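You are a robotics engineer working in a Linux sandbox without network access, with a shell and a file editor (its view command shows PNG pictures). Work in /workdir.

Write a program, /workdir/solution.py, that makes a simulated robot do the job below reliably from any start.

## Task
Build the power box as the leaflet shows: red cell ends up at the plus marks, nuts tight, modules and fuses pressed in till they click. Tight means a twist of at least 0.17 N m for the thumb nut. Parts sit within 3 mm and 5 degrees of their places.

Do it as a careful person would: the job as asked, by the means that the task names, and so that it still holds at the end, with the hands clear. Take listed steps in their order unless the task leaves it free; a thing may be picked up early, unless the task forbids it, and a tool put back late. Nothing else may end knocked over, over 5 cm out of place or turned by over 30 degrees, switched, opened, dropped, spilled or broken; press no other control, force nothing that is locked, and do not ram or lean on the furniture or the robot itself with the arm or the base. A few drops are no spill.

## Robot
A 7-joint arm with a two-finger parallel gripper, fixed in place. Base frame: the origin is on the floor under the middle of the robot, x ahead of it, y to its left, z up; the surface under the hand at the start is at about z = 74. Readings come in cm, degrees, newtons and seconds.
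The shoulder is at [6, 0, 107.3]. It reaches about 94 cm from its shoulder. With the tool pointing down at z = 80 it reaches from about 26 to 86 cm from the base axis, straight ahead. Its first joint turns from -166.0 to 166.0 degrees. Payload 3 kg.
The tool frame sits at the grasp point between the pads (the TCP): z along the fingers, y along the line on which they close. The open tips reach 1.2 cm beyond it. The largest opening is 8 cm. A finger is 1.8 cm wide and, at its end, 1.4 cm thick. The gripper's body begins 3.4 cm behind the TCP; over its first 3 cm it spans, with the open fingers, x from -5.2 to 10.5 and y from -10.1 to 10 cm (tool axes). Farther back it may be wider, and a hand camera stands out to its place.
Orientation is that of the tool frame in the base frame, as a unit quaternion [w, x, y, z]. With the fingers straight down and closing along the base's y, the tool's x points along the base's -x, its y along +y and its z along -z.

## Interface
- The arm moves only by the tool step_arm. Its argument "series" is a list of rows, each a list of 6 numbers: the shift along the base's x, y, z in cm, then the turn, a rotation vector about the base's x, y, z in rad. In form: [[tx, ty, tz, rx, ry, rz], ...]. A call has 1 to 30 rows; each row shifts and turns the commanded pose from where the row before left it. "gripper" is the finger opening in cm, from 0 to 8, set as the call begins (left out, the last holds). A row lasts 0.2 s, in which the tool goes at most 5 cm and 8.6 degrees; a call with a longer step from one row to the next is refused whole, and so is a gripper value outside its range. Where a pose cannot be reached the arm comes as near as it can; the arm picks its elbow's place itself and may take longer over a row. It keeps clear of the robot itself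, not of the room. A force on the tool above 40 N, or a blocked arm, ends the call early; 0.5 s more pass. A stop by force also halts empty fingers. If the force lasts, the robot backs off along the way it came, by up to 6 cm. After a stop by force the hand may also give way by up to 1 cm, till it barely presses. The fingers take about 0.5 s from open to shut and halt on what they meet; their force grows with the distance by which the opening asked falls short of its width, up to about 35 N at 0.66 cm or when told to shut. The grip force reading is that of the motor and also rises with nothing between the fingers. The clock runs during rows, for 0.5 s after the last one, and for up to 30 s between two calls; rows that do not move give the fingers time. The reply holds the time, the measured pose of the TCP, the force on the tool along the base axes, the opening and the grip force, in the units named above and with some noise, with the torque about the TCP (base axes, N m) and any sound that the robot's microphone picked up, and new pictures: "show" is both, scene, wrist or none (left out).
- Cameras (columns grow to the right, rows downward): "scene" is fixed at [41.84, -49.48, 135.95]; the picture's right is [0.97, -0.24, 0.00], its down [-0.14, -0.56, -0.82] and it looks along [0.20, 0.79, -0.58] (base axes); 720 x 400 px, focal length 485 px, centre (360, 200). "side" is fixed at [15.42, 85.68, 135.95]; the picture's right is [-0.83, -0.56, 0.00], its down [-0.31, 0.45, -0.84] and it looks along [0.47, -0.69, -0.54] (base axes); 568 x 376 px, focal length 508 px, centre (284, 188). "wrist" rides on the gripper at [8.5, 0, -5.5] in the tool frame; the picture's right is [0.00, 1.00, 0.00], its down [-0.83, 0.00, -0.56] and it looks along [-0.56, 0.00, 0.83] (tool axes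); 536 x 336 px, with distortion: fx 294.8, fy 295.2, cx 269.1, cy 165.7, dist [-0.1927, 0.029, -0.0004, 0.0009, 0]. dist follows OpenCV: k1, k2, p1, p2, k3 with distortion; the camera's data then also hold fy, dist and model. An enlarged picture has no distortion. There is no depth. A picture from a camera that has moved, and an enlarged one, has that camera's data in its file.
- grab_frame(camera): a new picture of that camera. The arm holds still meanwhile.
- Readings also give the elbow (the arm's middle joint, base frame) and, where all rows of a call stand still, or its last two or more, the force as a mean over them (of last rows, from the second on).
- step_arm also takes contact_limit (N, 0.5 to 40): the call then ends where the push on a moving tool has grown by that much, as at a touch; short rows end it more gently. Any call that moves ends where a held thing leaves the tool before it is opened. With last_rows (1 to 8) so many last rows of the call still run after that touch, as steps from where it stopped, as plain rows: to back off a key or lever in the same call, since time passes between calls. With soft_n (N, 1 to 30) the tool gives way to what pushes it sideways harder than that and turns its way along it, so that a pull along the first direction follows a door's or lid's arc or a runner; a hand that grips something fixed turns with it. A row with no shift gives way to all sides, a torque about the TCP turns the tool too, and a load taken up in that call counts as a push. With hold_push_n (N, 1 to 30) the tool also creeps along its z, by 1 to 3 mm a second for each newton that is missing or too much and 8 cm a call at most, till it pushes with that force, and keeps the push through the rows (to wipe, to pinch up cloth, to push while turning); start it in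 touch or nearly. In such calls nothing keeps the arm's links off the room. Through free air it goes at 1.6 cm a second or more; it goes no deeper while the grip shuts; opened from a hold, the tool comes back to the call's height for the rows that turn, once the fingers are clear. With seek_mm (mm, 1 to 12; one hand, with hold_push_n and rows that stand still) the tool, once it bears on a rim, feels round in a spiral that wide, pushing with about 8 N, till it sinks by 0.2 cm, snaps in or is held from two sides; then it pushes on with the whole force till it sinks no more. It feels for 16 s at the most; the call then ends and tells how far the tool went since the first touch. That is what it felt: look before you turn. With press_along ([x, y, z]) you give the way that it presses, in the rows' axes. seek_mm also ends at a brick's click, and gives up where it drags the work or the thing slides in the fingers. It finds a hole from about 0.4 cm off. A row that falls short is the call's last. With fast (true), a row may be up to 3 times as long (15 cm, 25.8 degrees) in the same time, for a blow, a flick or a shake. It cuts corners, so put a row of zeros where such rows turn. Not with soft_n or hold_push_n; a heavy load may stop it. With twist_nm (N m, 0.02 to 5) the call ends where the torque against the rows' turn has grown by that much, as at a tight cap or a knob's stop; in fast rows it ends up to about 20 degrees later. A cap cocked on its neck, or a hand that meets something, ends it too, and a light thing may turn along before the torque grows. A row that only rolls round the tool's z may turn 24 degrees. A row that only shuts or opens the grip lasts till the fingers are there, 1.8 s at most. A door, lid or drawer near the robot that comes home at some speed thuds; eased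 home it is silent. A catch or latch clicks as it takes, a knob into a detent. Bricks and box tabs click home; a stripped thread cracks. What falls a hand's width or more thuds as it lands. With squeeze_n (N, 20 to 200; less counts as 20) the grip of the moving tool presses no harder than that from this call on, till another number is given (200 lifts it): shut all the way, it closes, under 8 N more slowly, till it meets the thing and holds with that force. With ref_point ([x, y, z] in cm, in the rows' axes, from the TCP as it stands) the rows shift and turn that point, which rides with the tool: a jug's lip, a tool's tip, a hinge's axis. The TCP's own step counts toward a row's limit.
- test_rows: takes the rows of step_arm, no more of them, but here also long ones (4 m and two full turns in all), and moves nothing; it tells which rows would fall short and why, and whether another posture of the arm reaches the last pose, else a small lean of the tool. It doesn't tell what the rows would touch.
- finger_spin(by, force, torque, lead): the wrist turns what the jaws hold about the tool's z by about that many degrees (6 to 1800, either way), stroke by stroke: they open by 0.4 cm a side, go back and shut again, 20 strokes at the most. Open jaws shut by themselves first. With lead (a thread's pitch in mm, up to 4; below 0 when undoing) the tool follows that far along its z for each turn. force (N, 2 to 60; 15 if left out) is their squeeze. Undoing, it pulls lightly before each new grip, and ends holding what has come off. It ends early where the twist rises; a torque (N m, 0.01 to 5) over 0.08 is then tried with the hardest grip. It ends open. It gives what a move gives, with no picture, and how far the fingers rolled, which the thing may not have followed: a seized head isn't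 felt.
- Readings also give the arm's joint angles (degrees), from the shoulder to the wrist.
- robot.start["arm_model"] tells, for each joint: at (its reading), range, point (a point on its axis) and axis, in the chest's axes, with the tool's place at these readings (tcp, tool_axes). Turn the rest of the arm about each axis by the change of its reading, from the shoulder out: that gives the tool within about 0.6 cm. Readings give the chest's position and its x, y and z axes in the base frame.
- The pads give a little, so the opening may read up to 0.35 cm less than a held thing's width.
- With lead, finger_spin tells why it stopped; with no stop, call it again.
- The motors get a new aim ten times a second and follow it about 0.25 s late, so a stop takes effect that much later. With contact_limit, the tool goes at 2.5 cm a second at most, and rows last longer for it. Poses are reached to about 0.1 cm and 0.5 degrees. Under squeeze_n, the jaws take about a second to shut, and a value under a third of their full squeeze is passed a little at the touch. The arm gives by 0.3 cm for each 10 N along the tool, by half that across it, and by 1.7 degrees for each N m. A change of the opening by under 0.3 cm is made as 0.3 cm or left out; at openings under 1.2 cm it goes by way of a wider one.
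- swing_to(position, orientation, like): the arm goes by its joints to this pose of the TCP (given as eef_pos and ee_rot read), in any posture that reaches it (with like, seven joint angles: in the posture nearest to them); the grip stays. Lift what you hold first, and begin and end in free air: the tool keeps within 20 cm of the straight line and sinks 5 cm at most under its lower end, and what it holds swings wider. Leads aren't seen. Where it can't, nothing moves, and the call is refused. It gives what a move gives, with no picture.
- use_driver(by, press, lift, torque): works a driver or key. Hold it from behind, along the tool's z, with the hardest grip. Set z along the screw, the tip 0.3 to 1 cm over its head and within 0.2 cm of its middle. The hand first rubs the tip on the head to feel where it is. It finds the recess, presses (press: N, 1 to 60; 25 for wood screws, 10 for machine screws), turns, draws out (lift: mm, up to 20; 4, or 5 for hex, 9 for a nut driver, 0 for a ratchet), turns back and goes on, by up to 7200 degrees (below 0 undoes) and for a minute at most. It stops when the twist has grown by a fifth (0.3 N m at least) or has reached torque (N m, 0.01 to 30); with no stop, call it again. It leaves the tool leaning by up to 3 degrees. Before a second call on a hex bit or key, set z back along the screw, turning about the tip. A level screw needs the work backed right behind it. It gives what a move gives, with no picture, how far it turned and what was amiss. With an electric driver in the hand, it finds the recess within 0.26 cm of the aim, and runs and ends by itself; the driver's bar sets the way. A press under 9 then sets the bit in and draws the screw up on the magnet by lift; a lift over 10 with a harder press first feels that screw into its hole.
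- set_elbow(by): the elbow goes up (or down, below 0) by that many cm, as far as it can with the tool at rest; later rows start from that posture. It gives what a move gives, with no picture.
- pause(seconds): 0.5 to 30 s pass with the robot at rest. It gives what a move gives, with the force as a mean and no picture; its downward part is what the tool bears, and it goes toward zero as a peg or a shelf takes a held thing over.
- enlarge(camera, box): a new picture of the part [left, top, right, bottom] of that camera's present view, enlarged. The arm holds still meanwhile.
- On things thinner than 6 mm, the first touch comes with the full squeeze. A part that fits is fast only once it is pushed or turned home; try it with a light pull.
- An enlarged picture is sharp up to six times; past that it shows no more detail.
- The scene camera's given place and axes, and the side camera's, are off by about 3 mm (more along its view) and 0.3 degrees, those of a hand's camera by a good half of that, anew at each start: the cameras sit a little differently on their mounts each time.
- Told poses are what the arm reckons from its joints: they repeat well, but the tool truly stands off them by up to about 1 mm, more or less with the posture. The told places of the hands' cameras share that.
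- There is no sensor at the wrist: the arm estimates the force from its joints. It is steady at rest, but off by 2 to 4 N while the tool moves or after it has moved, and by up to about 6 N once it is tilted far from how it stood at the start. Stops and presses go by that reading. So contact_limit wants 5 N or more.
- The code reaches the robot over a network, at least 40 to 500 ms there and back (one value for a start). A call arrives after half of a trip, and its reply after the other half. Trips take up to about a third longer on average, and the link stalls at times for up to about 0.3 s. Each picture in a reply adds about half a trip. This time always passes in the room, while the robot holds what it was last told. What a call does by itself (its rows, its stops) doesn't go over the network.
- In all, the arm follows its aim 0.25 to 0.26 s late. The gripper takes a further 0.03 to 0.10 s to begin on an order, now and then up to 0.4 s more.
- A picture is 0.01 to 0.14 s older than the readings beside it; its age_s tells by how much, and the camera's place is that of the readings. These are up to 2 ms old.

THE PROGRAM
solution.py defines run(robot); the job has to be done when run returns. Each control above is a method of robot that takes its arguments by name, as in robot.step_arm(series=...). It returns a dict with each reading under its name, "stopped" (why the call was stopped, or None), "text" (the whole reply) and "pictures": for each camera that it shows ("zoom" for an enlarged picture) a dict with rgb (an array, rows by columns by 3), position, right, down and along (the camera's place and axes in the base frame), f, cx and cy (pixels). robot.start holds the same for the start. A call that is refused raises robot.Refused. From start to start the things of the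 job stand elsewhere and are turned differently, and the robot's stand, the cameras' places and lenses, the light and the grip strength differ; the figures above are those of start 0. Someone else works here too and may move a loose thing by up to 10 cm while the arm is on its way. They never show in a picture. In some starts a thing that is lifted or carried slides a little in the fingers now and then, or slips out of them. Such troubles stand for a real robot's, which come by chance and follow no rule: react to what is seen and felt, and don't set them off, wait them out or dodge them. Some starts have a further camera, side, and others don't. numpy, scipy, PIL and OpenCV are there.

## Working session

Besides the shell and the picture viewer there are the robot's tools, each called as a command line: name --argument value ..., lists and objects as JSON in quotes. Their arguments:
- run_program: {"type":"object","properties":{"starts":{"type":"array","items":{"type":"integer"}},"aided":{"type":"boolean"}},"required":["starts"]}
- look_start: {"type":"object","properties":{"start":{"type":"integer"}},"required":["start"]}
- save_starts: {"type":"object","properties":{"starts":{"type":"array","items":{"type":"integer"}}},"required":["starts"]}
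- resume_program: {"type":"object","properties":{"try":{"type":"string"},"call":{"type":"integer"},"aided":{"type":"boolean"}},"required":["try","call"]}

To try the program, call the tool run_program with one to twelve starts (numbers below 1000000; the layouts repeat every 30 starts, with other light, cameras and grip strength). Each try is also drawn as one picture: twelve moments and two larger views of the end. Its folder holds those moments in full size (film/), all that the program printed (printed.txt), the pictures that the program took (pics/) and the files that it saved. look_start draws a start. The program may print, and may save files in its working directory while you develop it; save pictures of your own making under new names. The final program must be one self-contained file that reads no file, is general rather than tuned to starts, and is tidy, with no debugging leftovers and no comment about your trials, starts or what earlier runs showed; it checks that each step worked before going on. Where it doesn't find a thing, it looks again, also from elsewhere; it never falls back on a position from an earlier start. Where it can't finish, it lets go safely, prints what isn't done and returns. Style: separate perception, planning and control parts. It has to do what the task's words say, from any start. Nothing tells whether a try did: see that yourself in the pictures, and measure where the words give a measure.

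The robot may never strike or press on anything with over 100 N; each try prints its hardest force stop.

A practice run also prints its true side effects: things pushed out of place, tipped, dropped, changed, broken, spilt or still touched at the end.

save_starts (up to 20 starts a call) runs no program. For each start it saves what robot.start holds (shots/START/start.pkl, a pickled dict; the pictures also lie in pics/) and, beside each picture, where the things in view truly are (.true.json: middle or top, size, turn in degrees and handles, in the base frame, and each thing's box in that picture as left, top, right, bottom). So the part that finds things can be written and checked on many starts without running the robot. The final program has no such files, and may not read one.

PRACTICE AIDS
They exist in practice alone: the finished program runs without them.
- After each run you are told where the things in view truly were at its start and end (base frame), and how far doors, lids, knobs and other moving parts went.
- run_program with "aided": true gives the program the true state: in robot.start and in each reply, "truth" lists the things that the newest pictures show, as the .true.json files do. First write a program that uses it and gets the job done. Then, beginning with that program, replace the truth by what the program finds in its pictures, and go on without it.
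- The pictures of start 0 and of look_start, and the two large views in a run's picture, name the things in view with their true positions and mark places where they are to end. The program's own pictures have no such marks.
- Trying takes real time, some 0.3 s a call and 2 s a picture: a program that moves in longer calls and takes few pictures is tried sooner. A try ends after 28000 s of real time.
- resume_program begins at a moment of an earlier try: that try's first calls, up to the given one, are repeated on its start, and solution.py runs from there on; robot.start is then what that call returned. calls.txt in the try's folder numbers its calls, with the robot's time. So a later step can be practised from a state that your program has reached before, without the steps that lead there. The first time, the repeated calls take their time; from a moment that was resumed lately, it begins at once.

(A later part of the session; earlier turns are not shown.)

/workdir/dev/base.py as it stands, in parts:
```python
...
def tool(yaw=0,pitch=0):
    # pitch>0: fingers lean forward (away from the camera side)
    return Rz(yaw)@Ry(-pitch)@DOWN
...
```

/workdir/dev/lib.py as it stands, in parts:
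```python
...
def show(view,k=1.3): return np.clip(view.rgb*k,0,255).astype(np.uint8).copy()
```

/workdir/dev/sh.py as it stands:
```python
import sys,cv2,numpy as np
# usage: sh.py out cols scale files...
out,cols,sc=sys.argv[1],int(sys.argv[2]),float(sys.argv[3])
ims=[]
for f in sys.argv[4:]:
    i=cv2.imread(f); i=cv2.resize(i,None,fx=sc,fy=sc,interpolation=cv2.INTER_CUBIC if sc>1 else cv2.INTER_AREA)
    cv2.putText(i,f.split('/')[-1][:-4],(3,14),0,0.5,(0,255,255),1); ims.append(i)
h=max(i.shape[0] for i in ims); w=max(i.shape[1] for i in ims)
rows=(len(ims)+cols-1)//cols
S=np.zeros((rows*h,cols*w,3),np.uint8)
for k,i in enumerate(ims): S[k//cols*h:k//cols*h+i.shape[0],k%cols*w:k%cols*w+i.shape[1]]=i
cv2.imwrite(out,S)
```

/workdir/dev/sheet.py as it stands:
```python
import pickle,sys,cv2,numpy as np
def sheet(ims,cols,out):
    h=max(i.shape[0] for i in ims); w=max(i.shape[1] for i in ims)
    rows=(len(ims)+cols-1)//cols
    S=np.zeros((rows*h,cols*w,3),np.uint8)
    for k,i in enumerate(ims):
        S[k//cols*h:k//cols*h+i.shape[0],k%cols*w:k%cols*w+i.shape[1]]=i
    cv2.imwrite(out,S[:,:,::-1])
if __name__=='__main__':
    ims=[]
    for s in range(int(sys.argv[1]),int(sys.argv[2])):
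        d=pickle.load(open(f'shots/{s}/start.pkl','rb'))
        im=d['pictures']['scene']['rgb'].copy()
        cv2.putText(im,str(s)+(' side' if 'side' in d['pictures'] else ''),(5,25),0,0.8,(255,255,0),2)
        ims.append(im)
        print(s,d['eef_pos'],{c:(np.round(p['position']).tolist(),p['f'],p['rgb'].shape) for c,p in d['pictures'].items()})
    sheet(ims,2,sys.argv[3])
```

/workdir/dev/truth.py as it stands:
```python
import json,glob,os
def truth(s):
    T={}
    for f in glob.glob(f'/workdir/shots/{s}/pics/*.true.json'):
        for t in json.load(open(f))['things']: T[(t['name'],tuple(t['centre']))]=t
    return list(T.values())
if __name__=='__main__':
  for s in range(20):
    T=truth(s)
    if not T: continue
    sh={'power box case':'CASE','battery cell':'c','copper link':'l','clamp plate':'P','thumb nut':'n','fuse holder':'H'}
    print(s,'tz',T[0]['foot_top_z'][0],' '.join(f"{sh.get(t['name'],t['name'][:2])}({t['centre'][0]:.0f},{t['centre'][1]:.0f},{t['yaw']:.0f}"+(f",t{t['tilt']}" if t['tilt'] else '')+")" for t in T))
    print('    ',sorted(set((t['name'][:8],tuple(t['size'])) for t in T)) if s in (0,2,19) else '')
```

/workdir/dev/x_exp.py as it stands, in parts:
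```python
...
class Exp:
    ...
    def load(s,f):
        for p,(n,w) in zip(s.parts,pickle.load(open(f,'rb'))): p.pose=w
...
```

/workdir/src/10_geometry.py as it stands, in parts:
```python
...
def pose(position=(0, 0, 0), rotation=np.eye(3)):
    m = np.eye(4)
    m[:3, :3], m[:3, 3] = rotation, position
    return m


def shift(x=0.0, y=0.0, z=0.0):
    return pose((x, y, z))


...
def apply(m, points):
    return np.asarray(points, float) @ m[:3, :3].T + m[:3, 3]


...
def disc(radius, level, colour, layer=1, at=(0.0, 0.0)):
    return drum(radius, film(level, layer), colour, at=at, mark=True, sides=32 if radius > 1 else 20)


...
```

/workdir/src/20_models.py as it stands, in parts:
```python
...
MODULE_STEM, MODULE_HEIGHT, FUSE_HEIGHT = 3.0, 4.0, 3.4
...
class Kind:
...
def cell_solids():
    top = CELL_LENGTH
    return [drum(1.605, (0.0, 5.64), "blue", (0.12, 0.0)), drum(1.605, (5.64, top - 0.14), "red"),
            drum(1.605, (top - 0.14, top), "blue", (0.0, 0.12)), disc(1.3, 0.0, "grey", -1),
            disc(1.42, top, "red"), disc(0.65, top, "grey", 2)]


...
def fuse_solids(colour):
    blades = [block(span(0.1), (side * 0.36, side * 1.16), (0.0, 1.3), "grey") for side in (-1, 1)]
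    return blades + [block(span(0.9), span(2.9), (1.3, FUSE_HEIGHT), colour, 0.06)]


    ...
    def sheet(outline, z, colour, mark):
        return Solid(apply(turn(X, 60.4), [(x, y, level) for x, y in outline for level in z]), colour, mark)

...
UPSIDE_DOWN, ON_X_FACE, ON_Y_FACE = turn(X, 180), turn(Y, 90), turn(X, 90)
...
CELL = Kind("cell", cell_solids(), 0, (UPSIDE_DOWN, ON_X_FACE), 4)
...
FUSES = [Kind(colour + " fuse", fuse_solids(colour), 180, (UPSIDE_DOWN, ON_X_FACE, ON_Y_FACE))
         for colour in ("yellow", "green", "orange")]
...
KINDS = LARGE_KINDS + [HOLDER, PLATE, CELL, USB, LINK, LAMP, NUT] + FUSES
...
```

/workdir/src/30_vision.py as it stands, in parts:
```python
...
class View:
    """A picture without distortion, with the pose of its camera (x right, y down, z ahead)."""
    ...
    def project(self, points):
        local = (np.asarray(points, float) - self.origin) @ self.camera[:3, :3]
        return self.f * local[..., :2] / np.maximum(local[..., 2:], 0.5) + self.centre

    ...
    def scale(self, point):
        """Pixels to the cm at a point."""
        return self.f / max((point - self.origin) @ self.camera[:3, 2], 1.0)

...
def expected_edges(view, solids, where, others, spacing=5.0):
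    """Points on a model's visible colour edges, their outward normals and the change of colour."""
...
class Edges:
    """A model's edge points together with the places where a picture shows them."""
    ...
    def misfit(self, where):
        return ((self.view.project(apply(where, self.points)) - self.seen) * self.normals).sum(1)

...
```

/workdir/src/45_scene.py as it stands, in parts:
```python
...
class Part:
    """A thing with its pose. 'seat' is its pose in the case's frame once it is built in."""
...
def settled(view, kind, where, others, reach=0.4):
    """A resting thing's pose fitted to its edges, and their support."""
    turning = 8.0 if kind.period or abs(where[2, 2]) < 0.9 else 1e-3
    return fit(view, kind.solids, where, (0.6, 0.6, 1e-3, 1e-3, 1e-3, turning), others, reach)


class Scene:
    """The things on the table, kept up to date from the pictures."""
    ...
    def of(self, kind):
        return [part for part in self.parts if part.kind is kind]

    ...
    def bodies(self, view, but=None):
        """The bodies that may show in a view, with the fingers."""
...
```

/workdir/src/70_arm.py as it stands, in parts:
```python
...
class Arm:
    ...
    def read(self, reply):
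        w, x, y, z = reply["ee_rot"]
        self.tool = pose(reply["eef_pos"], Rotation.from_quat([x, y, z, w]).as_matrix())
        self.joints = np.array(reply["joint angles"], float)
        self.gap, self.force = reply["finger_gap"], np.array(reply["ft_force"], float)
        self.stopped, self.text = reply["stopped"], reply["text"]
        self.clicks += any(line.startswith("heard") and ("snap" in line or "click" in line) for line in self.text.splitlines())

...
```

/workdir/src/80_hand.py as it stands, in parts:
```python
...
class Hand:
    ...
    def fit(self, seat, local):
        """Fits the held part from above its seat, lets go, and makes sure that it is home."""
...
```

```bash
cd /workdir; cat src/90_job.py dev/x_log.py dev/build.sh dev/lib.py; ls dev runs
```

```text
# ======================================================================================
# The job
# ======================================================================================

TABLE_HEIGHT = 74.0              # roughly; the calibration refines it


class Job:
    """Works through the leaflet's steps; after a setback it looks again and goes on."""

    def __init__(self, robot):
        self.troubles = (Trouble, robot.Refused)
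        self.arm, self.scene = Arm(robot), Scene(TABLE_HEIGHT)
        planner = Planner(self.arm.kinematics)
        self.strategy, self.lookout = Strategy(planner, self.scene), Lookout(self.arm, planner, self.scene)
        self.hand = Hand(self.arm, planner, self.scene, self.lookout)
        self.steps = build_steps(WELLS)

    def choose(self, seats, setbacks):
        """A loose part and an empty seat for it: the easiest pair, or another one after a setback."""
        pairs = [(part, seat) for seat in seats for part in self.scene.loose(seat.kind)]
        if not pairs:
            raise Trouble("a part is nowhere to be seen")
        pairs.sort(key=lambda pair: (quarter_turns(pair[0].pose, pair[1].rest), np.linalg.norm(pair[0].middle - self.scene.case.middle)))
        pairs = [pair for pair in pairs if quarter_turns(pair[0].pose, pair[1].rest) < 2] or pairs
        return pairs[setbacks // 2 % len(pairs)]

    def make_move(self, seats, setbacks):
        """Moves one part: into its seat, or a step nearer to it."""
        self.lookout.search([seat.kind for seat in seats])
        part, seat = self.choose(seats, setbacks)
        part = self.lookout.examine(part, setbacks)
        if part is None or not self.scene.of(CASE):
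            raise Trouble(f"{seat.name} is not where it was")
        part, move, home = self.strategy.next_move(part, seat)
        if isinstance(move, Drag):
            return self.hand.drag(part, move)
        local = inverse(self.scene.case.pose) @ move.target
        self.hand.pick(part, move)
        self.hand.carry(move.path)
        if not home:
            return self.hand.set_down(move.target)
        self.hand.fit(seat, local)
        seats.remove(seat)
        print("in place:", seat.name)

    def recover(self):
        """Empties the hand and takes it up."""
        for _ in range(3):
            try:
                if self.hand.part:
                    self.hand.put_aside(self.strategy)
                return self.lookout.rise()
            except self.troubles as trouble:
                print("setback:", trouble)

    def take_step(self, seats):
        setbacks = 0
        for _ in range(10 + 8 * len(seats)):
            if not seats:
                break
            empty = len(seats)
            try:
                self.make_move(seats, setbacks)
            except self.troubles as trouble:
                print("setback:", trouble)
                setbacks += 1
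                self.recover()
            setbacks *= len(seats) == empty
        if seats:
            raise Trouble("gave up on " + seats[0].name)

    def build(self):
        self.lookout.find_case()
        self.steps = build_steps(self.lookout.calibrate())
        for seats in self.steps:
            self.take_step(seats)


def run(robot):
    job = Job(robot)
    try:
        job.build()
    except job.troubles as trouble:
        print("stopping:", trouble)
    job.recover()
    left = [seat.name for seats in job.steps for seat in seats]
    print("not done: " + ", ".join(left) if left else "the power box is built")


# ---- dev only: logging against the truth ----
import pickle, time, os, traceback, builtins
KN={'power box case':CASE,'battery cell':CELL,'copper link':LINK,'clamp plate':PLATE,'thumb nut':NUT,'usb module':USB,'lamp module':LAMP,'fuse holder':HOLDER,**{f.name:f for f in FUSES}}
class D: truth=[]; pics=[]; job=None; calls=0; t0=time.time(); last={}; time=0
def f2(v,n=2): return np.round(np.array(v,float),n).tolist()
def say(*a): print(f'[{D.calls} {D.time:.0f}s]',*a)
def true_of(kind,mid):
    T=[t for t in D.truth if KN.get(t['name']) is kind]
    return min(T,key=lambda t:np.linalg.norm(t['centre']-mid)) if T else None
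def err(kind,where,axes=np.eye(3)):
    mid=apply(where,kind.middle); t=true_of(kind,mid)
    if not t: return ''
    dy=wrapped(t['yaw']-heading(where[:3,0])) if kind.period and abs(where[2,2])>.9 else 0
    if kind.period==180: dy=wrapped(2*dy)/2
    return f"true-est {f2((t['centre']-mid)@axes)} tilt {t['tilt']}/{angle_between(where[:3,2],Z):.0f} dyaw {dy:.0f}"
def wrap(cls,name,before=None,after=None):
    f=getattr(cls,name)
    def g(self,*a,**k):
        LOG.clear()
        if before: before(self,*a,**k)
        r=f(self,*a,**k)
        if after: after(self,r,*a,**k)
        return r
    setattr(cls,name,g)
def snap(view,tag,parts=None):
    sc=D.job.scene; im=np.clip(view.rgb*1.3,0,255).astype(np.uint8)
    for part in parts or sc.parts:
        p=expected_edges(view,part.kind.solids,part.pose,sc.bodies(view,part),6.0)[0]
        for q in view.project(apply(part.pose,p)): cv2.circle(im,tuple((q*16).round().astype(int)),8,(255,0,255),-1,cv2.LINE_AA,4)
    cv2.imwrite(f'v{D.calls:04d}_{tag}.jpg',im[:,:,::-1],[1,88])
def a_update(sc,r,view,doubted=None):
    new=[p for p in sc.parts if p not in D.before]; gone=[p for p in D.before if p not in sc.parts]
    if (new or gone) and not (doubted and len(new)==len(gone)==1 and apart(new[0].pose,gone[0].pose)[0]<.3 and new[0].kind is gone[0].kind):
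        say(' scene +',[(p.kind.name,f2(p.middle,0)) for p in new],'-',[(p.kind.name,f2(p.middle,0)) for p in gone]); snap(view,'scene')
        for l in sc.log:
            if any(l[0].endswith(p.kind.name) for p in gone): say('      ',l[0],f2(l[1][:3,3],1),round(l[1][2,2]),f2(l[2:]))
    D.view=view
wrap(Scene,'update',lambda sc,*a,**k:setattr(D,'before',list(sc.parts)),a_update)
wrap(Lookout,'calibrate',None,lambda s,r:say('calibrated',r,'table',round(s.scene.table,2),f2(difference(np.eye(4),s.arm.mounting)*(1,1,1,57,57,57)),'sup',round(LOG[-1][1][1],2),err(CASE,s.scene.case.pose)))
def a_next(s,r,part,seat):
    q,m,home=r
    if isinstance(m,Drag): say('PLAN drag',q.kind.name,f2(q.middle,1),f2(m.step,1),'pitch',round(pitch_of(m.tool)))
    else: say('PLAN',q.kind.name,f2(q.middle,1),'HOME' if home else f'stage {f2(m.target[:2,3],0)}',f'yaw {yaw_of(m.grasp.tool):.0f}>{yaw_of(m.path[-1]):.0f} pitch {pitch_of(m.grasp.tool):.0f}>{pitch_of(m.path[-1]):.0f} w {m.grasp.width} open {m.grasp.opening} level {max(p[2,3] for p in m.path)-74:.0f}',err(q.kind,q.pose))
wrap(Strategy,'next_move',None,a_next)
wrap(Hand,'approach',None,lambda s,r,part,tool,*a:say(' hover corr',f2(apart(r,tool)),[f2(l[3:6]) for l in s.scene.log if l[0]=='confirm '+part.kind.name],err(part.kind,part.pose)))
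wrap(Hand,'pick',None,lambda s,r,*a:say(' gap',s.arm.gap,f2(s.arm.force,1)))
def a_hold(s,view,*a):
    ax=s.arm.tool[:3,:3]; say(' hold: nominal',err(s.part.kind,D.exp,ax))
    for tag,(w,sup) in LOG:
        d=difference(D.exp,w); say('   ',tag,f2((apply(w,s.part.kind.middle)-apply(D.exp,s.part.kind.middle))@ax),f2(np.degrees(d[3:]@ax),1),'sup',round(sup,2),err(s.part.kind,w,ax))
    snap(view,'hold',[s.part,s.scene.case]); pickle.dump((D.pics[-1],D.exp,s.part.kind.name,s.arm.tool,s.arm.gain,s.arm.mounting,[(p.kind.name,p.pose) for p in s.scene.parts if p is not s.part]),open(f'hold{D.calls:04d}.pkl','wb'))
wrap(Hand,'measure_hold',lambda s,*a:setattr(D,'exp',s.part.pose),a_hold)
wrap(Scene,'refit_case',lambda s,v:setattr(D,'c0',s.case.pose),lambda s,r,v:(say('   case',f2(difference(D.c0,LOG[-1][1][0])[[0,1,5]]*(1,1,57)),'sup',round(LOG[-1][1][1],2),err(CASE,s.case.pose)),setattr(D,'view',v)))
wrap(Hand,'ease_in',lambda s,*a:setattr(D,'c1',D.calls),lambda s,r,goal,seat:say(' ease_in',r,'calls',D.calls-D.c1,f2(difference(goal,s.arm.tool)[:3]),f2(s.arm.force,1)))
wrap(Hand,'inspect',None,lambda s,r,part,*a:(say(' inspect',f2(r),'sup',round(LOG[-1][1][1],2),err(part.kind,part.pose)),snap(D.view,'seated',[part,s.scene.case])))
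wrap(Hand,'press',None,lambda s,r,*a:say(' press',round(r,2),f2(LOG[-1][1][1],1),'clicks',LOG[-1][1][2]))
wrap(Arm,'spin',None,lambda s,r,*a:say(' spin',r,[l for l in s.text.splitlines() if l.startswith(('fingers r','stopped','heard'))],f2(s.tool[:3,3]),f2(s.force,1)))
def b_move(job,seats,setbacks):
    sc=job.scene
    pickle.dump(dict(parts=[(p.kind.name,p.pose,p.seat,p.sharpness) for p in sc.parts],table=sc.table,foot=sc.footprints,van=sc.vanished,gain=job.arm.gain,mount=job.arm.mounting,
        left=[[(s.name,s.place) for s in st] for st in job.steps],plus=D.plus,calls=D.calls),open(f'state{D.calls:04d}.pkl','wb'))
wrap(Job,'make_move',b_move)
_bs=build_steps
def build_steps(p): D.plus=p; return _bs(p)
_init=Job.__init__
def init(self,robot): D.job=self; _init(self,robot)
Job.__init__=init
_run=run
def instrument(robot):
    for name in ('step_arm','swing_to','enlarge','finger_spin','pause','set_elbow'):
        def g(_f=getattr(robot,name),_n=name,**kw):
            D.calls+=1; r=_f(**kw); D.time=r.get('time',D.time)
            if _n=='enlarge':
                D.truth=r.get('truth') or []; D.pics=[(r['pictures']['zoom'],D.job.arm.gap,D.truth)]
            else:
                for l in r['text'].splitlines():
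                    if l.startswith('heard') or l.startswith('stopped') and 'as much as was asked' not in l and _n!='finger_spin': say('   !',l[:150])
            return r
        setattr(robot,name,g)
def run(robot):
    instrument(robot); t=time.process_time()
    if RESUME:
        st=pickle.load(open(RESUME,'rb')); s0=pickle.load(open('/workdir/shots/0/start.pkl','rb'))
        s0.update({k:v for k,v in robot.start.items() if k!='pictures'}); robot.start=s0; D.calls=st['calls']
        def build(job):
            sc=job.scene; sc.table,sc.footprints,sc.vanished=st['table'],st['foot'],st['van']; job.arm.gain,job.arm.mounting=st['gain'],st['mount']
            for n,w,seat,sh in st['parts']:
                p=sc.case if n=='case' else Part([k for k in KINDS if k.name==n][0],w); p.pose,p.seat,p.sharpness=w,seat,sh; sc.parts.append(p)
            job.steps=[[s for s in a if any(n==s.name and np.allclose(w,s.place) for n,w in b)] for a,b in zip(build_steps(st['plus']),st['left'])]
            if 'experiment' in globals(): return experiment(job)
            for seats in job.steps: job.take_step(seats)
        Job.build=build
    try: _run(robot)
    except Exception: print(traceback.format_exc())
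    say('END real',round(time.time()-D.t0),'cpu',round(time.process_time()-t))
RESUME=None
#!/bin/bash
# build.sh [extra files]: src/*.py (+ extras) -> solution.py
cd /workdir; cat src/*.py "$@" > solution.py; python3 -c "import ast;ast.parse(open('solution.py').read())"
import glob,sys,pickle,time
sys.path.insert(0,'/workdir/dev')
for f in sorted(glob.glob('/workdir/src/*.py')): exec(compile(open(f).read(),f,'exec'))
from sheet import sheet
PAL=np.array([(128,128,128),(0,0,0),(255,0,0),(255,128,0),(255,255,0),(0,200,0),(0,80,255),(255,255,255)],np.uint8)
def overlay(im,view,solids,where,col=(255,0,255),others=()):
    p,_,_,_=expected_edges(view,solids,where,others,3.0)
    for q in view.project(apply(where,p)): cv2.circle(im,tuple((q*16).round().astype(int)),8,col,-1,cv2.LINE_AA,4)
    return im
def show(view,k=1.3): return np.clip(view.rgb*k,0,255).astype(np.uint8).copy()
dev:
base.py
build.sh
caseP.pkl
caseP2.pkl
dims.py
dims_case.py
dims_case2.py
dims_case3.py
dims_pad.py
dims_parts.py
handgrid.py
lib.py
mount0.pkl
rep.py
sh.py
sheet.py
t_det.py
t_fam.py
t_plan.py
t_strat.py
truth.py
x_1.py
x_exp.py
x_log.py
x_survey.py
x_t0.py

runs:
002_start1
003_start0
004_start0
005_start0
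006_start0
007_start0
008_start0
009_start0
010_start0
010_start12
010_start13
010_start18
010_start3
010_start6
010_start8
011_start0
012_start0
013_start0
014_start0
015_start0
016_start0
017_start0
018_start0
019_start0
020_start0
021_start0
022_start0
023_start0
024_start0
025_start0
026_start0
027_start0
```

```bash
cd /workdir; ls runs/027_start0 | head -80 | tr '\n' ' '; python3 dev/sh.py view/a.png 3 0.8 runs/027_start0/v0056_scene.jpg runs/027_start0/v0064_scene.jpg runs/027_start0/v0406_scene.jpg runs/027_start0/v0417_scene.jpg runs/027_start0/v0425_hold.jpg runs/027_start0/v0442_scene.jpg; ls runs/027_start0/pics | head -5; ls runs/027_start0/pics | wc -l
```

```text
calls.txt film film.png hold0030.pkl hold0046.pkl hold0091.pkl hold0107.pkl hold0122.pkl hold0138.pkl hold0154.pkl hold0169.pkl hold0184.pkl hold0199.pkl hold0217.pkl hold0236.pkl hold0253.pkl hold0283.pkl hold0313.pkl hold0340.pkl hold0357.pkl hold0373.pkl hold0425.pkl pics printed.txt solution.py state0011.pkl state0034.pkl state0050.pkl state0057.pkl state0065.pkl state0071.pkl state0079.pkl state0095.pkl state0111.pkl state0126.pkl state0142.pkl state0158.pkl state0173.pkl state0188.pkl state0205.pkl state0223.pkl state0242.pkl state0270.pkl state0301.pkl state0327.pkl state0344.pkl state0361.pkl state0390.pkl state0394.pkl state0397.pkl state0400.pkl state0403.pkl state0406.pkl state0411.pkl state0414.pkl state0429.pkl state0432.pkl state0437.pkl state0442.pkl state0447.pkl state0451.pkl state0455.pkl state0458.pkl state0463.pkl state0466.pkl state0471.pkl state0475.pkl state0479.pkl state0482.pkl state0487.pkl state0492.pkl state0497.pkl state0502.pkl state0505.pkl state0510.pkl state0515.pkl state0520.pkl v0002_scene.jpg v0013_scene.jpg v0015_scene.jpg 000_scene.json
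000_scene.png
000_side.json
000_side.png
000_wrist.json
342
```

View /workdir/view/a.png

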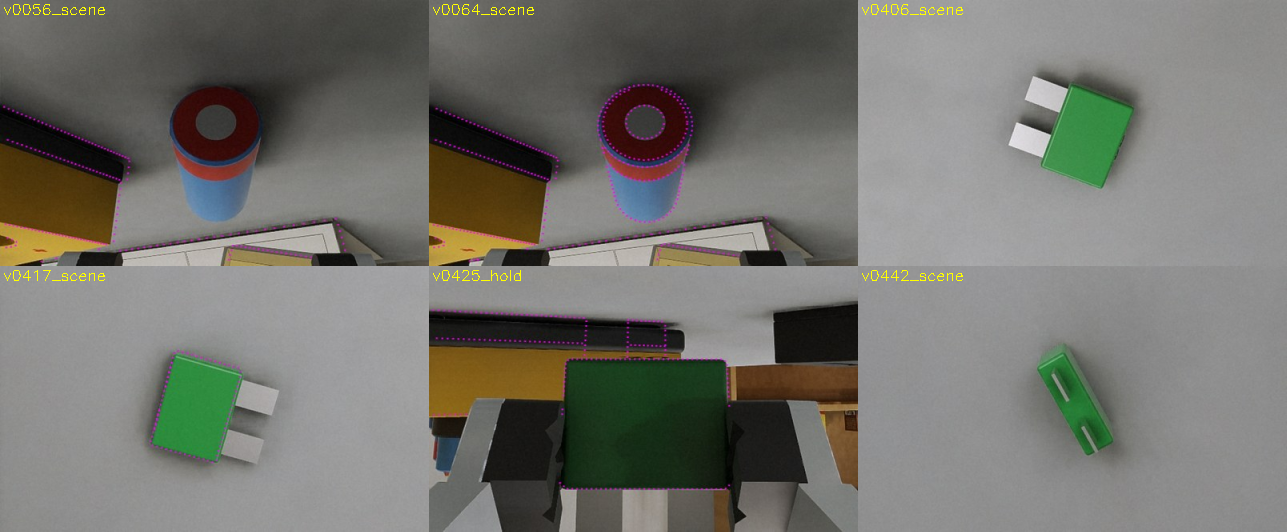

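```bash
cd /workdir; ls runs/027_start0/pics | sed -n 1,400p | grep json | tr '\n' ' ' | cut -c1-2500; cat runs/027_start0/pics/406_zoom.json 2>/dev/null | head -c 900; sed -n 400,420p runs/027_start0/calls.txt | cut -c1-200
```

```text
000_scene.json 000_side.json 000_wrist.json 002_zoom.json 006_zoom.json 007_zoom.json 009_zoom.json 010_zoom.json 013_zoom.json 015_zoom.json 018_zoom.json 020_zoom.json 023_zoom.json 025_zoom.json 029_zoom.json 037_zoom.json 042_zoom.json 046_zoom.json 050_zoom.json 058_zoom.json 063_zoom.json 067_zoom.json 071_zoom.json 074_zoom.json 077_zoom.json 081_zoom.json 084_zoom.json 088_zoom.json 092_zoom.json 094_zoom.json 098_zoom.json 102_zoom.json 104_zoom.json 108_zoom.json 114_zoom.json 122_zoom.json 126_zoom.json 133_zoom.json 141_zoom.json 145_zoom.json 151_zoom.json 158_zoom.json 162_zoom.json 169_zoom.json 173_zoom.json 176_zoom.json 179_zoom.json 186_zoom.json 190_zoom.json 194_zoom.json 197_zoom.json 203_zoom.json 207_zoom.json 210_zoom.json 214_zoom.json 219_zoom.json 223_zoom.json 227_zoom.json 230_zoom.json 235_zoom.json 242_zoom.json 245_zoom.json 246_zoom.json 249_zoom.json 255_zoom.json 264_zoom.json 267_zoom.json 268_zoom.json 271_zoom.json 277_zoom.json 285_zoom.json 288_zoom.json 292_zoom.json 297_zoom.json 301_zoom.json 318_zoom.json 319_zoom.json 322_zoom.json 328_zoom.json 332_zoom.json 350_zoom.json 351_zoom.json 354_zoom.json 359_zoom.json 377_zoom.json 378_zoom.json 381_zoom.json 387_zoom.json 394_zoom.json 395_zoom.json 398_zoom.json 405_zoom.json 412_zoom.json 413_zoom.json 416_zoom.json 421_zoom.json 442_zoom.json 443_zoom.json 445_zoom.json 446_zoom.json 448_zoom.json 449_zoom.json 451_zoom.json 452_zoom.json 454_zoom.json 455_zoom.json 457_zoom.json 459_zoom.json 460_zoom.json 462_zoom.json 463_zoom.json 465_zoom.json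 466_zoom.json 469_zoom.json 475_zoom.json 482_zoom.json 484_zoom.json 486_zoom.json 487_zoom.json 489_zoom.json 491_zoom.json 492_zoom.json 494_zoom.json 496_zoom.json 497_zoom.json 499_zoom.json 501_zoom.json 503_zoom.json 505_zoom.json 507_zoom.json 508_zoom.json 510_zoom.json 513_zoom.json 514_zoom.json 516_zoom.json 517_zoom.json 519_zoom.json 521_zoom.json 522_zoom.json 524_zoom.json 526_zoom.json 528_zoom.json 530_zoom.json 532_zoom.json 533_zoom.json 535_zoom.json 537_zoom.json 538_zoom.json 540_zoom.json 542_zoom.json 543_zoom.json 545_zoom.json 547_zoom.json 548_zoom.json 550_zoom.json 552_zoom.json 553_zoom.json 555_zoom.json 556_zoom.json 558_zoom.json 560_zoom.json 561_zoom.json 564_zoom.json 566_zoom.json 567_zoom.json 569_zoom.json 571_zoom.json 572_zoom.json 574_zoom.json 576_zoom.json 577_zoom.json 
400 1049.3 s enlarge
401 1053.6 s swing_to
402 1053.7 s enlarge
403 1053.9 s enlarge
404 1059.2 s swing_to
405 1059.3 s enlarge
406 1059.5 s enlarge
407 1062.7 s swing_to
408 1062.8 s enlarge
409 1064.5 s swing_to
410 1064.6 s enlarge
411 1064.8 s enlarge
412 1067.2 s swing_to
413 1067.2 s enlarge
414 1067.5 s enlarge
415 1070.8 s swing_to
416 1070.9 s enlarge
417 1071.1 s enlarge
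418 1074.5 s swing_to
419 1080.5 s step_arm
420 1080.6 s enlarge
```

```bash
cd /workdir; df -h . | tail -1; du -sh runs; cat runs/027_start0/pics/442_zoom.json | tr -d '\n ' | head -c 700; echo; cat dev/t_det.py; cat dev/sheet.py
```

```text
/dev/vda        252G  1.9G   80G   3% /
397M	runs
{"position":[67.38,-7.58,101.46],"right":[0.0532,0.9985,0.001],"down":[0.9423,-0.0505,0.331],"along":[0.3305,-0.0167,-0.9436],"f":345.5,"cx":272.0,"cy":236.6,"age_s":0.085}
import numpy; numpy.set_printoptions(suppress=True,linewidth=200)
exec(open('/workdir/dev/lib.py').read())
from truth import truth
KN={'power box case':CASE,'battery cell':CELL,'copper link':LINK,'clamp plate':PLATE,'thumb nut':NUT,'usb module':USB,'lamp module':LAMP,'fuse holder':HOLDER,**{f.name:f for f in FUSES}}
def draw(view,scene):
    im=show(view)
    for p in scene.parts: overlay(im,view,p.kind.solids,p.pose,others=scene.bodies(view,p))
    return im
def compare(scene,T):
    out=[]
    for t in T:
        k=KN.get(t['name'])
        if not k: continue
        c=[p for p in scene.of(k)]
        if not c: out.append('MISS '+k.name); continue
        p=min(c,key=lambda p:np.linalg.norm(p.middle-t['centre'])); d=np.linalg.norm(p.middle-t['centre']); tilt=angle_between(p.pose[:3,2],Z)
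        dy=wrapped(heading(p.pose[:3,0])-t['yaw']) if tilt<5 and k.period else 0
        if k.period==180: dy=wrapped(2*dy)/2
        if d>0.4 or abs(tilt-t['tilt'])>10 or abs(dy)>4: out.append(f"BAD {k.name} d{d:.2f} tilt {tilt:.0f}/{t['tilt']} dy {dy:.0f}")
    out+=['EXTRA '+k.name+str([p.middle.round().tolist() for p in scene.of(k)]) for k in KINDS if len(scene.of(k))>k.count]
    return out
if __name__=='__main__':
  for S in map(int,sys.argv[1].split(',')):
    o,T=pickle.load(open(f'runs/010_start{S}/survey.pkl','rb')); T=truth(S) or T
    gain=white_balance(o[6][0]["rgb"]); sc=Scene(74.0); ims=[]
    for i in (6,0,1,2,3,4,5):
        v=View(o[i][0],o[i][1],gain); t=time.time(); sc.update(v)
        print(S,i,round(time.time()-t,1),'missing',[k.name for k in sc.missing()],[x for x in compare(sc,T) if 'MISS' not in x] if i in(5,) else '')
        if len(sys.argv)>2:
            for l in sc.log: print('     ',l[0],l[1][:3,3].round(1),round(l[1][2,2]),np.round(l[2:],2))
        ims.append(draw(v,sc))
    sheet(ims,3,f'view/d{S}.png')
import pickle,sys,cv2,numpy as np
def sheet(ims,cols,out):
    h=max(i.shape[0] for i in ims); w=max(i.shape[1] for i in ims)
    rows=(len(ims)+cols-1)//cols
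    S=np.zeros((rows*h,cols*w,3),np.uint8)
    for k,i in enumerate(ims):
        S[k//cols*h:k//cols*h+i.shape[0],k%cols*w:k%cols*w+i.shape[1]]=i
    cv2.imwrite(out,S[:,:,::-1])
if __name__=='__main__':
    ims=[]
    for s in range(int(sys.argv[1]),int(sys.argv[2])):
        d=pickle.load(open(f'shots/{s}/start.pkl','rb'))
        im=d['pictures']['scene']['rgb'].copy()
        cv2.putText(im,str(s)+(' side' if 'side' in d['pictures'] else ''),(5,25),0,0.8,(255,255,0),2)
        ims.append(im)
        print(s,d['eef_pos'],{c:(np.round(p['position']).tolist(),p['f'],p['rgb'].shape) for c,p in d['pictures'].items()})
    sheet(ims,2,sys.argv[3])
```

```bash
cd /workdir; cat >> dev/lib.py <<'EOF'
import json
from PIL import Image
KBY={k.name:k for k in KINDS}
def zoom_at(run,call):
    """the picture returned by a call of a full (not resumed) run"""
    calls=[l.split() for l in open(f'/workdir/runs/{run}/calls.txt')]
    en=[int(c[0]) for c in calls if 'enlarge' in c]
    f=sorted(glob.glob(f'/workdir/runs/{run}/pics/*_zoom.json'),key=lambda p:int(p.split('/')[-1].split('_')[0]))[en.index(call)]
    p=json.load(open(f)); p['rgb']=np.array(Image.open(f[:-5]+'.png').convert('RGB')); return p
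def scene_from(st):
    sc=Scene(st['table']); sc.footprints=list(st['foot']); sc.log=[]
    for n,w,seat,sh in st['parts']:
        p=sc.case if n=='case' else Part(KBY[n],w); p.pose,p.seat,p.sharpness=w,seat,sh; sc.parts.append(p)
    return sc
EOF
cat > /tmp/a.py <<'EOF'
exec(open('/workdir/dev/lib.py').read())
st=pickle.load(open('runs/027_start0/state0403.pkl','rb')); sc=scene_from(st)
ims=[]
for c in (406,417,56,442):
    v=View(zoom_at('027_start0',c),8.0,st['gain'],st['mount'])
    if c==56: sc=scene_from(pickle.load(open('runs/027_start0/state0050.pkl','rb'))); part=min(sc.of(CELL),key=lambda p:np.linalg.norm(p.middle-(71,38,75)))
    elif c==442: sc=scene_from(pickle.load(open('runs/027_start0/state0429.pkl','rb'))); part=sc.of(FUSES[1])[0]; part.pose=shift(z=3.4)@part.pose@UPSIDE_DOWN
    else: part=sc.of(FUSES[1])[0]
    oth=sc.bodies(v,part); w,s=settled(v,part.kind,part.pose,oth); print(c,s,v.scale(w[:3,3]),v.size)
    e=Edges(v,part.kind.solids,w,oth,3.0); print(e.expected,len(e.points),np.round(e.misfit(w),1))
    K=3; im=cv2.resize(show(v),None,fx=K,fy=K,interpolation=cv2.INTER_CUBIC)
    for q in v.project(apply(w,expected_edges(v,part.kind.solids,w,oth)[0])): cv2.circle(im,tuple(((q+.5)*K-.5).round().astype(int)),2,(255,0,255),-1)
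    for q in e.seen: cv2.circle(im,tuple(((q+.5)*K-.5).round().astype(int)),1,(255,255,0),-1)
    x,y=(v.project(apply(w,part.kind.middle))*K).astype(int); ims.append(im[max(y-300,0):y+300,max(x-330,0):x+330])
sheet(ims,2,'view/a.png')
EOF
python3 /tmp/a.py
```

```text
406 0.38961038961038963 38.30578043888606 [536 332]
77 75 [ 1.5  1.7  1.5  1.2  0.9  0.8  3.8  3.5  3.3  3.   2.8  2.6 -0.  -0.1
 -0.1 -0.2 -0.2 -1.  -1.5 -1.4 -1.8 -2.  -2.3 -2.7 -2.  -2.1 -2.  -2.4
 -2.6 -2.9 -3.  -3.1  4.4  4.1  4.1  3.8  3.9  3.8  3.2  3.1  3.1  2.7
  2.7  2.7  2.5  2.5  2.1  0.3  0.1  0.2 -1.2 -1.9 -1.3 -1.2 -1.2 -2.7
 -3.7  0.   1.5  1.4  1.5  1.6  1.6  0.6  0.3  0.5  0.6  0.4  0.4 -0.6
 -0.6 -0.5 -0.3 -3.3 -1.1]
417 0.5 40.052562581356 [536 332]
82 82 [-2.6 -3.7 -3.6 -3.5 -3.5 -3.5 -3.6 -3.7 -2.6 -2.6 -2.9 -3.1 -2.9 -2.7
 -3.3 -3.4 -3.4 -3.4 -3.4 -3.2 -3.2 -2.9 -1.9 -0.2  0.1  0.   0.   0.1
  0.2  0.3  0.2  0.2  0.2  0.1  0.2  0.2  0.1  0.1  0.1 -0.2 -0.6 -0.7
 -0.5 -0.5 -0.5 -0.4 -0.5 -0.4 -0.5 -0.4 -0.4 -0.4 -0.4 -0.4 -0.5 -0.5
 -0.5 -0.4 -0.6 -0.   0.  -0.3 -0.2  1.8  3.5  3.5  3.7  3.7  3.4  3.7
  3.6  3.6  3.5  3.2  3.6  3.6  4.1  3.6  3.5  3.2  3.1 -2.1]
56 0.46296296296296297 24.493005774724 [536 332]
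215 182 [ 1.7  1.8  1.7  1.6  1.5  1.4  1.5  1.2  1.1  1.1  1.1  0.8  1.   0.7
  0.9  0.6  0.3  0.2  0.2  0.1  0.1 -0.   0.1  0.1  0.1  0.2  0.1  0.2
  0.1  0.1  0.1 -0.3  0.4  0.  -0.1 -0.2 -0.3 -0.2 -0.3 -0.3 -0.4 -0.2
 -0.4 -0.3 -0.4 -0.3 -0.4 -0.3 -0.4 -0.3 -0.2 -0.2 -0.2 -0.2  0.  -0.4
  0.1 -0.2 -0.6 -0.1  0.7  0.2  0.2  0.3  0.2  0.2 -0.   0.1 -0.  -0.1
  0.1 -0.1  0.  -0.  -0.1  0.  -0.1 -0.1 -0.3 -0.2 -0.2 -0.1 -0.1 -0.1
  0.6 -0.3 -0.   0.2  0.4 -0.   0.7  0.5  0.4  0.4 -1.2  0.1 -0.5  0.4
 -0.3  0.7  0.1 -1.7 -1.7 -1.8 -1.5 -1.9 -1.7 -2.  -1.8 -2.  -1.7 -2.1
 -1.7 -1.8 -1.6 -1.8 -1.6 -1.8 -1.8 -1.8 -1.8 -1.9 -2.1 -2.  -2.  -1.9
 -2.  -2.  -1.8 -2.  -1.7 -1.9 -1.6 -1.7 -1.3 -1.4 -1.5 -1.6 -1.7 -1.9
 -1.8 -1.4 -1.6 -1.4 -1.3 -1.2 -1.1 -1.1 -1.1 -1.4 -1.4 -1.4 -1.5 -1.4
 -2.  -1.9 -1.9 -2.  -1.9 -1.6 -1.9 -1.7 -1.6 -1.9 -1.7 -1.5 -1.9 -1.9
 -1.9 -1.5 -1.8 -1.8 -1.8 -1.6 -1.7 -1.8 -1.7 -1.6 -2.  -1.9 -1.8 -2. ]
442 0.5 46.80551915182239 [536 332]
110 70 [ 4.4  2.2  2.   0.1  0.1  0.2  0.2  0.2  0.2  0.2  0.2 -1.2 -1.   2.4
  4.2  0.9  0.7  4.1  0.7  0.9  4.4 -0.   0.   0.2  0.1  0.1  0.1  0.1
  1.7  3.4  0.7  1.1  4.1  1.8  0.2 -0.2 -0.3 -0.3 -0.3 -0.2  0.1  0.2
  0.1 -0.  -0.1  0.2  0.   0.2  0.1  0.   0.   0.   0.1  0.   0.  -0.
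  0.1  0.3  0.1  0.1  0.4  0.2  0.1 -0.1  0.1 -0.2 -0.5  2.1  3.3  1.6]
```

View /workdir/view/a.png

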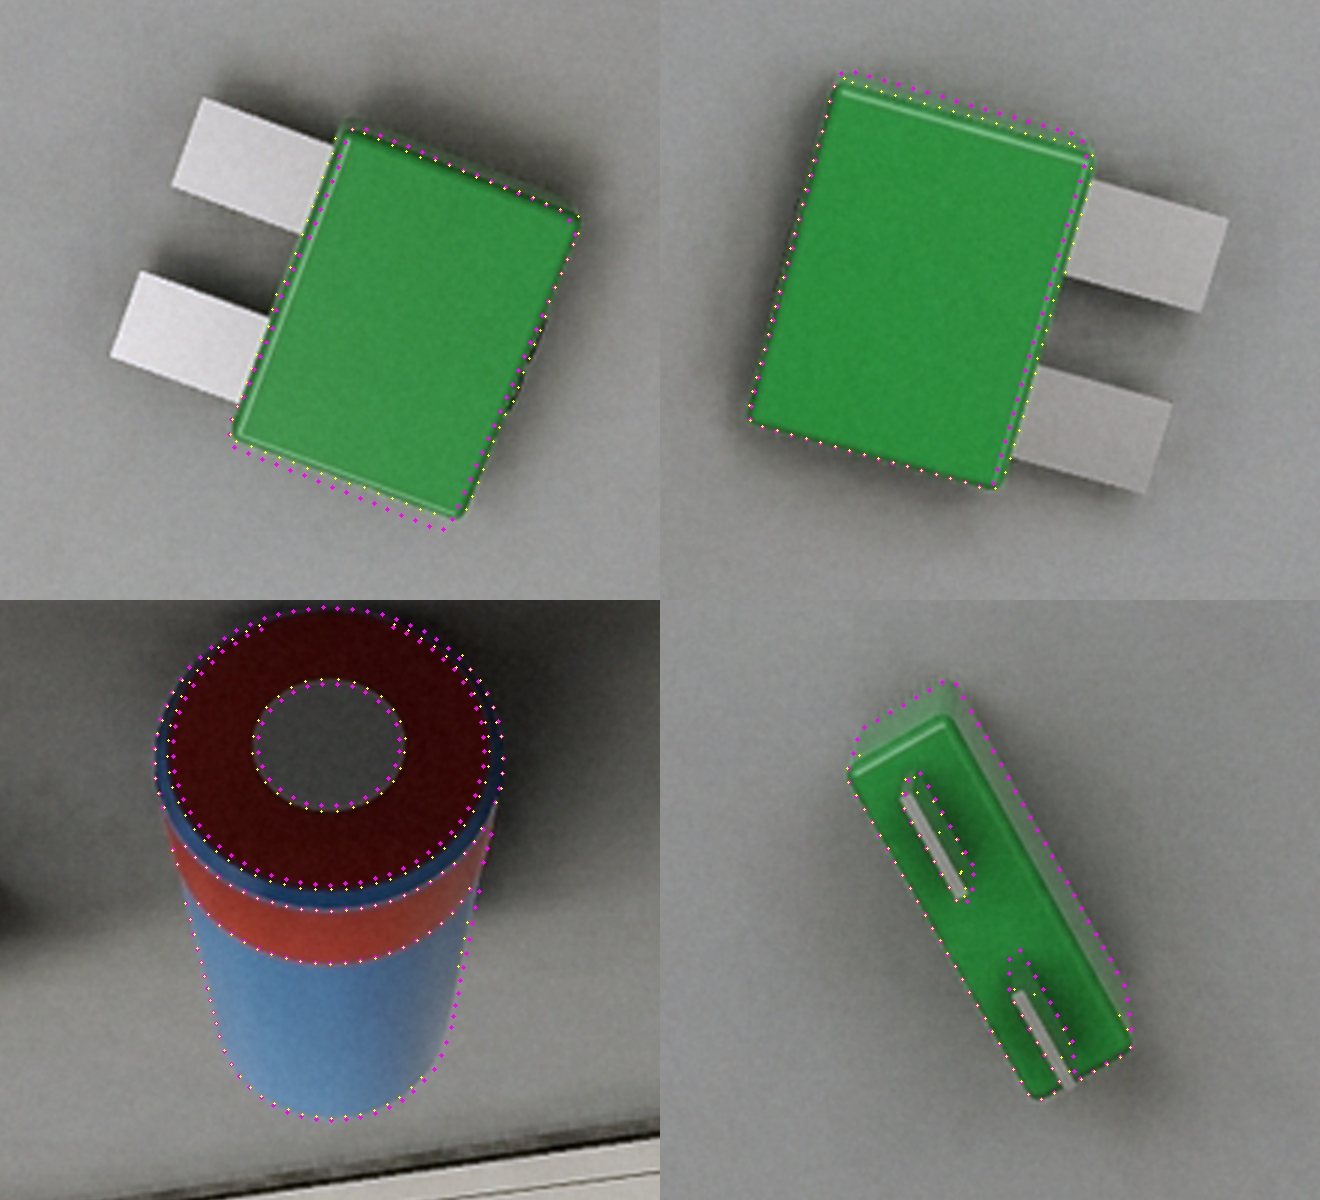

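```bash
cd /workdir; python3 - <<'EOF'
import re
s=open('src/20_models.py').read()
s=s.replace('(0.0, 1.3), "grey") for side','(0.0, 1.2), "grey") for side').replace('(1.3, FUSE_HEIGHT), colour, 0.06)','(1.2, FUSE_HEIGHT), colour, 0.06)')
s=s.replace('disc(1.42, top, "red"), disc(0.65, top, "grey", 2)','disc(1.48, top, "red"), disc(0.71, top, "grey", 2)')
open('src/20_models.py','w').write(s)
EOF
cat > /tmp/a.py <<'EOF'
exec(open('/workdir/dev/lib.py').read())
ims=[]
for f in sorted(glob.glob('runs/027_start0/hold*.pkl')):
    (pic,gap,T),exp,kn,tool,gain,mount,parts=pickle.load(open(f,'rb')); k=KBY[kn]
    v=View(pic,gap,gain,mount); oth=[v.fingers]+[(KBY[n].solids,w) for n,w in parts]
    w,s=fit(v,k.solids,exp,(0.1,0.03,0.04,0.3,1.0,0.5),oth,0.3,tool[:3,:3]); e=Edges(v,k.solids,w,oth,5.0); sc=v.scale(apply(w,k.middle)); r=e.misfit(w)/sc
    print(f[-8:-4],kn,round(s,2),round(sc),'found',len(r),'/',e.expected,' '.join(f'{int(i)}:{(e.source[:,0]==i).sum()}:{-np.median(r[e.source[:,0]==i]):+.2f}~{r[e.source[:,0]==i].std():.2f}' for i in np.unique(e.source[:,0])))
    if f[-8:-4] in ('0122','0154','0199','0217','0283','0313','0373','0340'):
        K=2; im=cv2.resize(show(v,1.8),None,fx=K,fy=K,interpolation=cv2.INTER_CUBIC)
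        for q in v.project(apply(w,expected_edges(v,k.solids,w,oth)[0])): cv2.circle(im,tuple(((q+.5)*K-.5).round().astype(int)),2,(255,0,255),-1)
        for q in e.seen: cv2.circle(im,tuple(((q+.5)*K-.5).round().astype(int)),1,(255,255,0),-1)
        x,y=(v.project(apply(w,k.middle))*K).astype(int); y=int(np.clip(y,200,im.shape[0]-200)); ims.append(im[max(y-200,0):y+200,max(x-190,0):x+190])
sheet(ims,4,'view/a.png')
EOF
python3 /tmp/a.py
```

```text
0030 cell 0.84 23 found 114 / 124 0:66:-0.00~0.04 1:16:+0.01~0.02 3:32:+0.01~0.01
0046 cell 0.77 22 found 92 / 96 0:60:-0.02~0.06 1:17:+0.02~0.02 3:15:+0.07~0.04
0091 cell 0.7 25 found 134 / 136 0:90:-0.03~0.04 1:30:-0.01~0.05 2:14:+0.01~0.01
0107 cell 0.79 42 found 197 / 224 0:112:-0.00~0.04 1:13:+0.00~0.00 3:72:-0.00~0.00
0122 cell 0.59 27 found 123 / 134 0:97:-0.04~0.05 1:24:+0.02~0.07 2:2:-0.03~0.00
0138 cell 0.91 26 found 161 / 164 0:41:-0.00~0.02 1:27:+0.04~0.05 2:25:+0.02~0.02 4:44:-0.00~0.01 5:24:-0.00~0.01
0154 cell 0.95 24 found 153 / 154 0:38:+0.00~0.05 1:29:+0.03~0.03 2:22:+0.02~0.01 4:42:-0.00~0.01 5:22:-0.01~0.01
0169 copper link 0.97 37 found 118 / 119 0:59:+0.00~0.01 1:44:+0.00~0.01 2:15:-0.02~0.03
0184 copper link 0.79 27 found 48 / 48 0:17:-0.01~0.02 1:22:-0.01~0.03 2:9:+0.01~0.02
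0199 clamp plate 0.74 29 found 127 / 127 0:102:-0.02~0.05 1:15:-0.07~0.10 3:10:-0.00~0.04
0217 thumb nut 0.68 30 found 37 / 37 0:8:-0.15~0.10 1:18:+0.00~0.02 2:11:-0.00~0.03
0236 thumb nut 0.79 30 found 39 / 39 0:8:-0.14~0.07 1:20:+0.00~0.01 2:11:+0.01~0.02
0253 lamp module 0.97 29 found 145 / 146 0:32:-0.00~0.02 1:29:-0.01~0.03 2:40:+0.01~0.00 3:33:-0.00~0.00 4:11:+0.00~0.00
0283 usb module 0.8 27 found 113 / 127 0:23:-0.02~0.02 1:54:+0.00~0.06 2:12:+0.00~0.01 3:12:+0.01~0.01 4:6:-0.02~0.00 5:6:-0.03~0.00
0313 yellow fuse 0.72 41 found 66 / 80 0:6:-0.03~0.03 1:18:+0.00~0.01 2:42:-0.00~0.02
0340 orange fuse 0.67 88 found 122 / 160 0:8:+0.05~0.04 1:8:+0.05~0.05 2:106:+0.00~0.00
0357 orange fuse 0.94 109 found 150 / 158 2:150:+0.00~0.00
0373 orange fuse 0.56 42 found 60 / 95 2:60:-0.00~0.02
0425 green fuse 0.78 68 found 106 / 136 1:1:-0.00~0.00 2:105:-0.00~0.01
```

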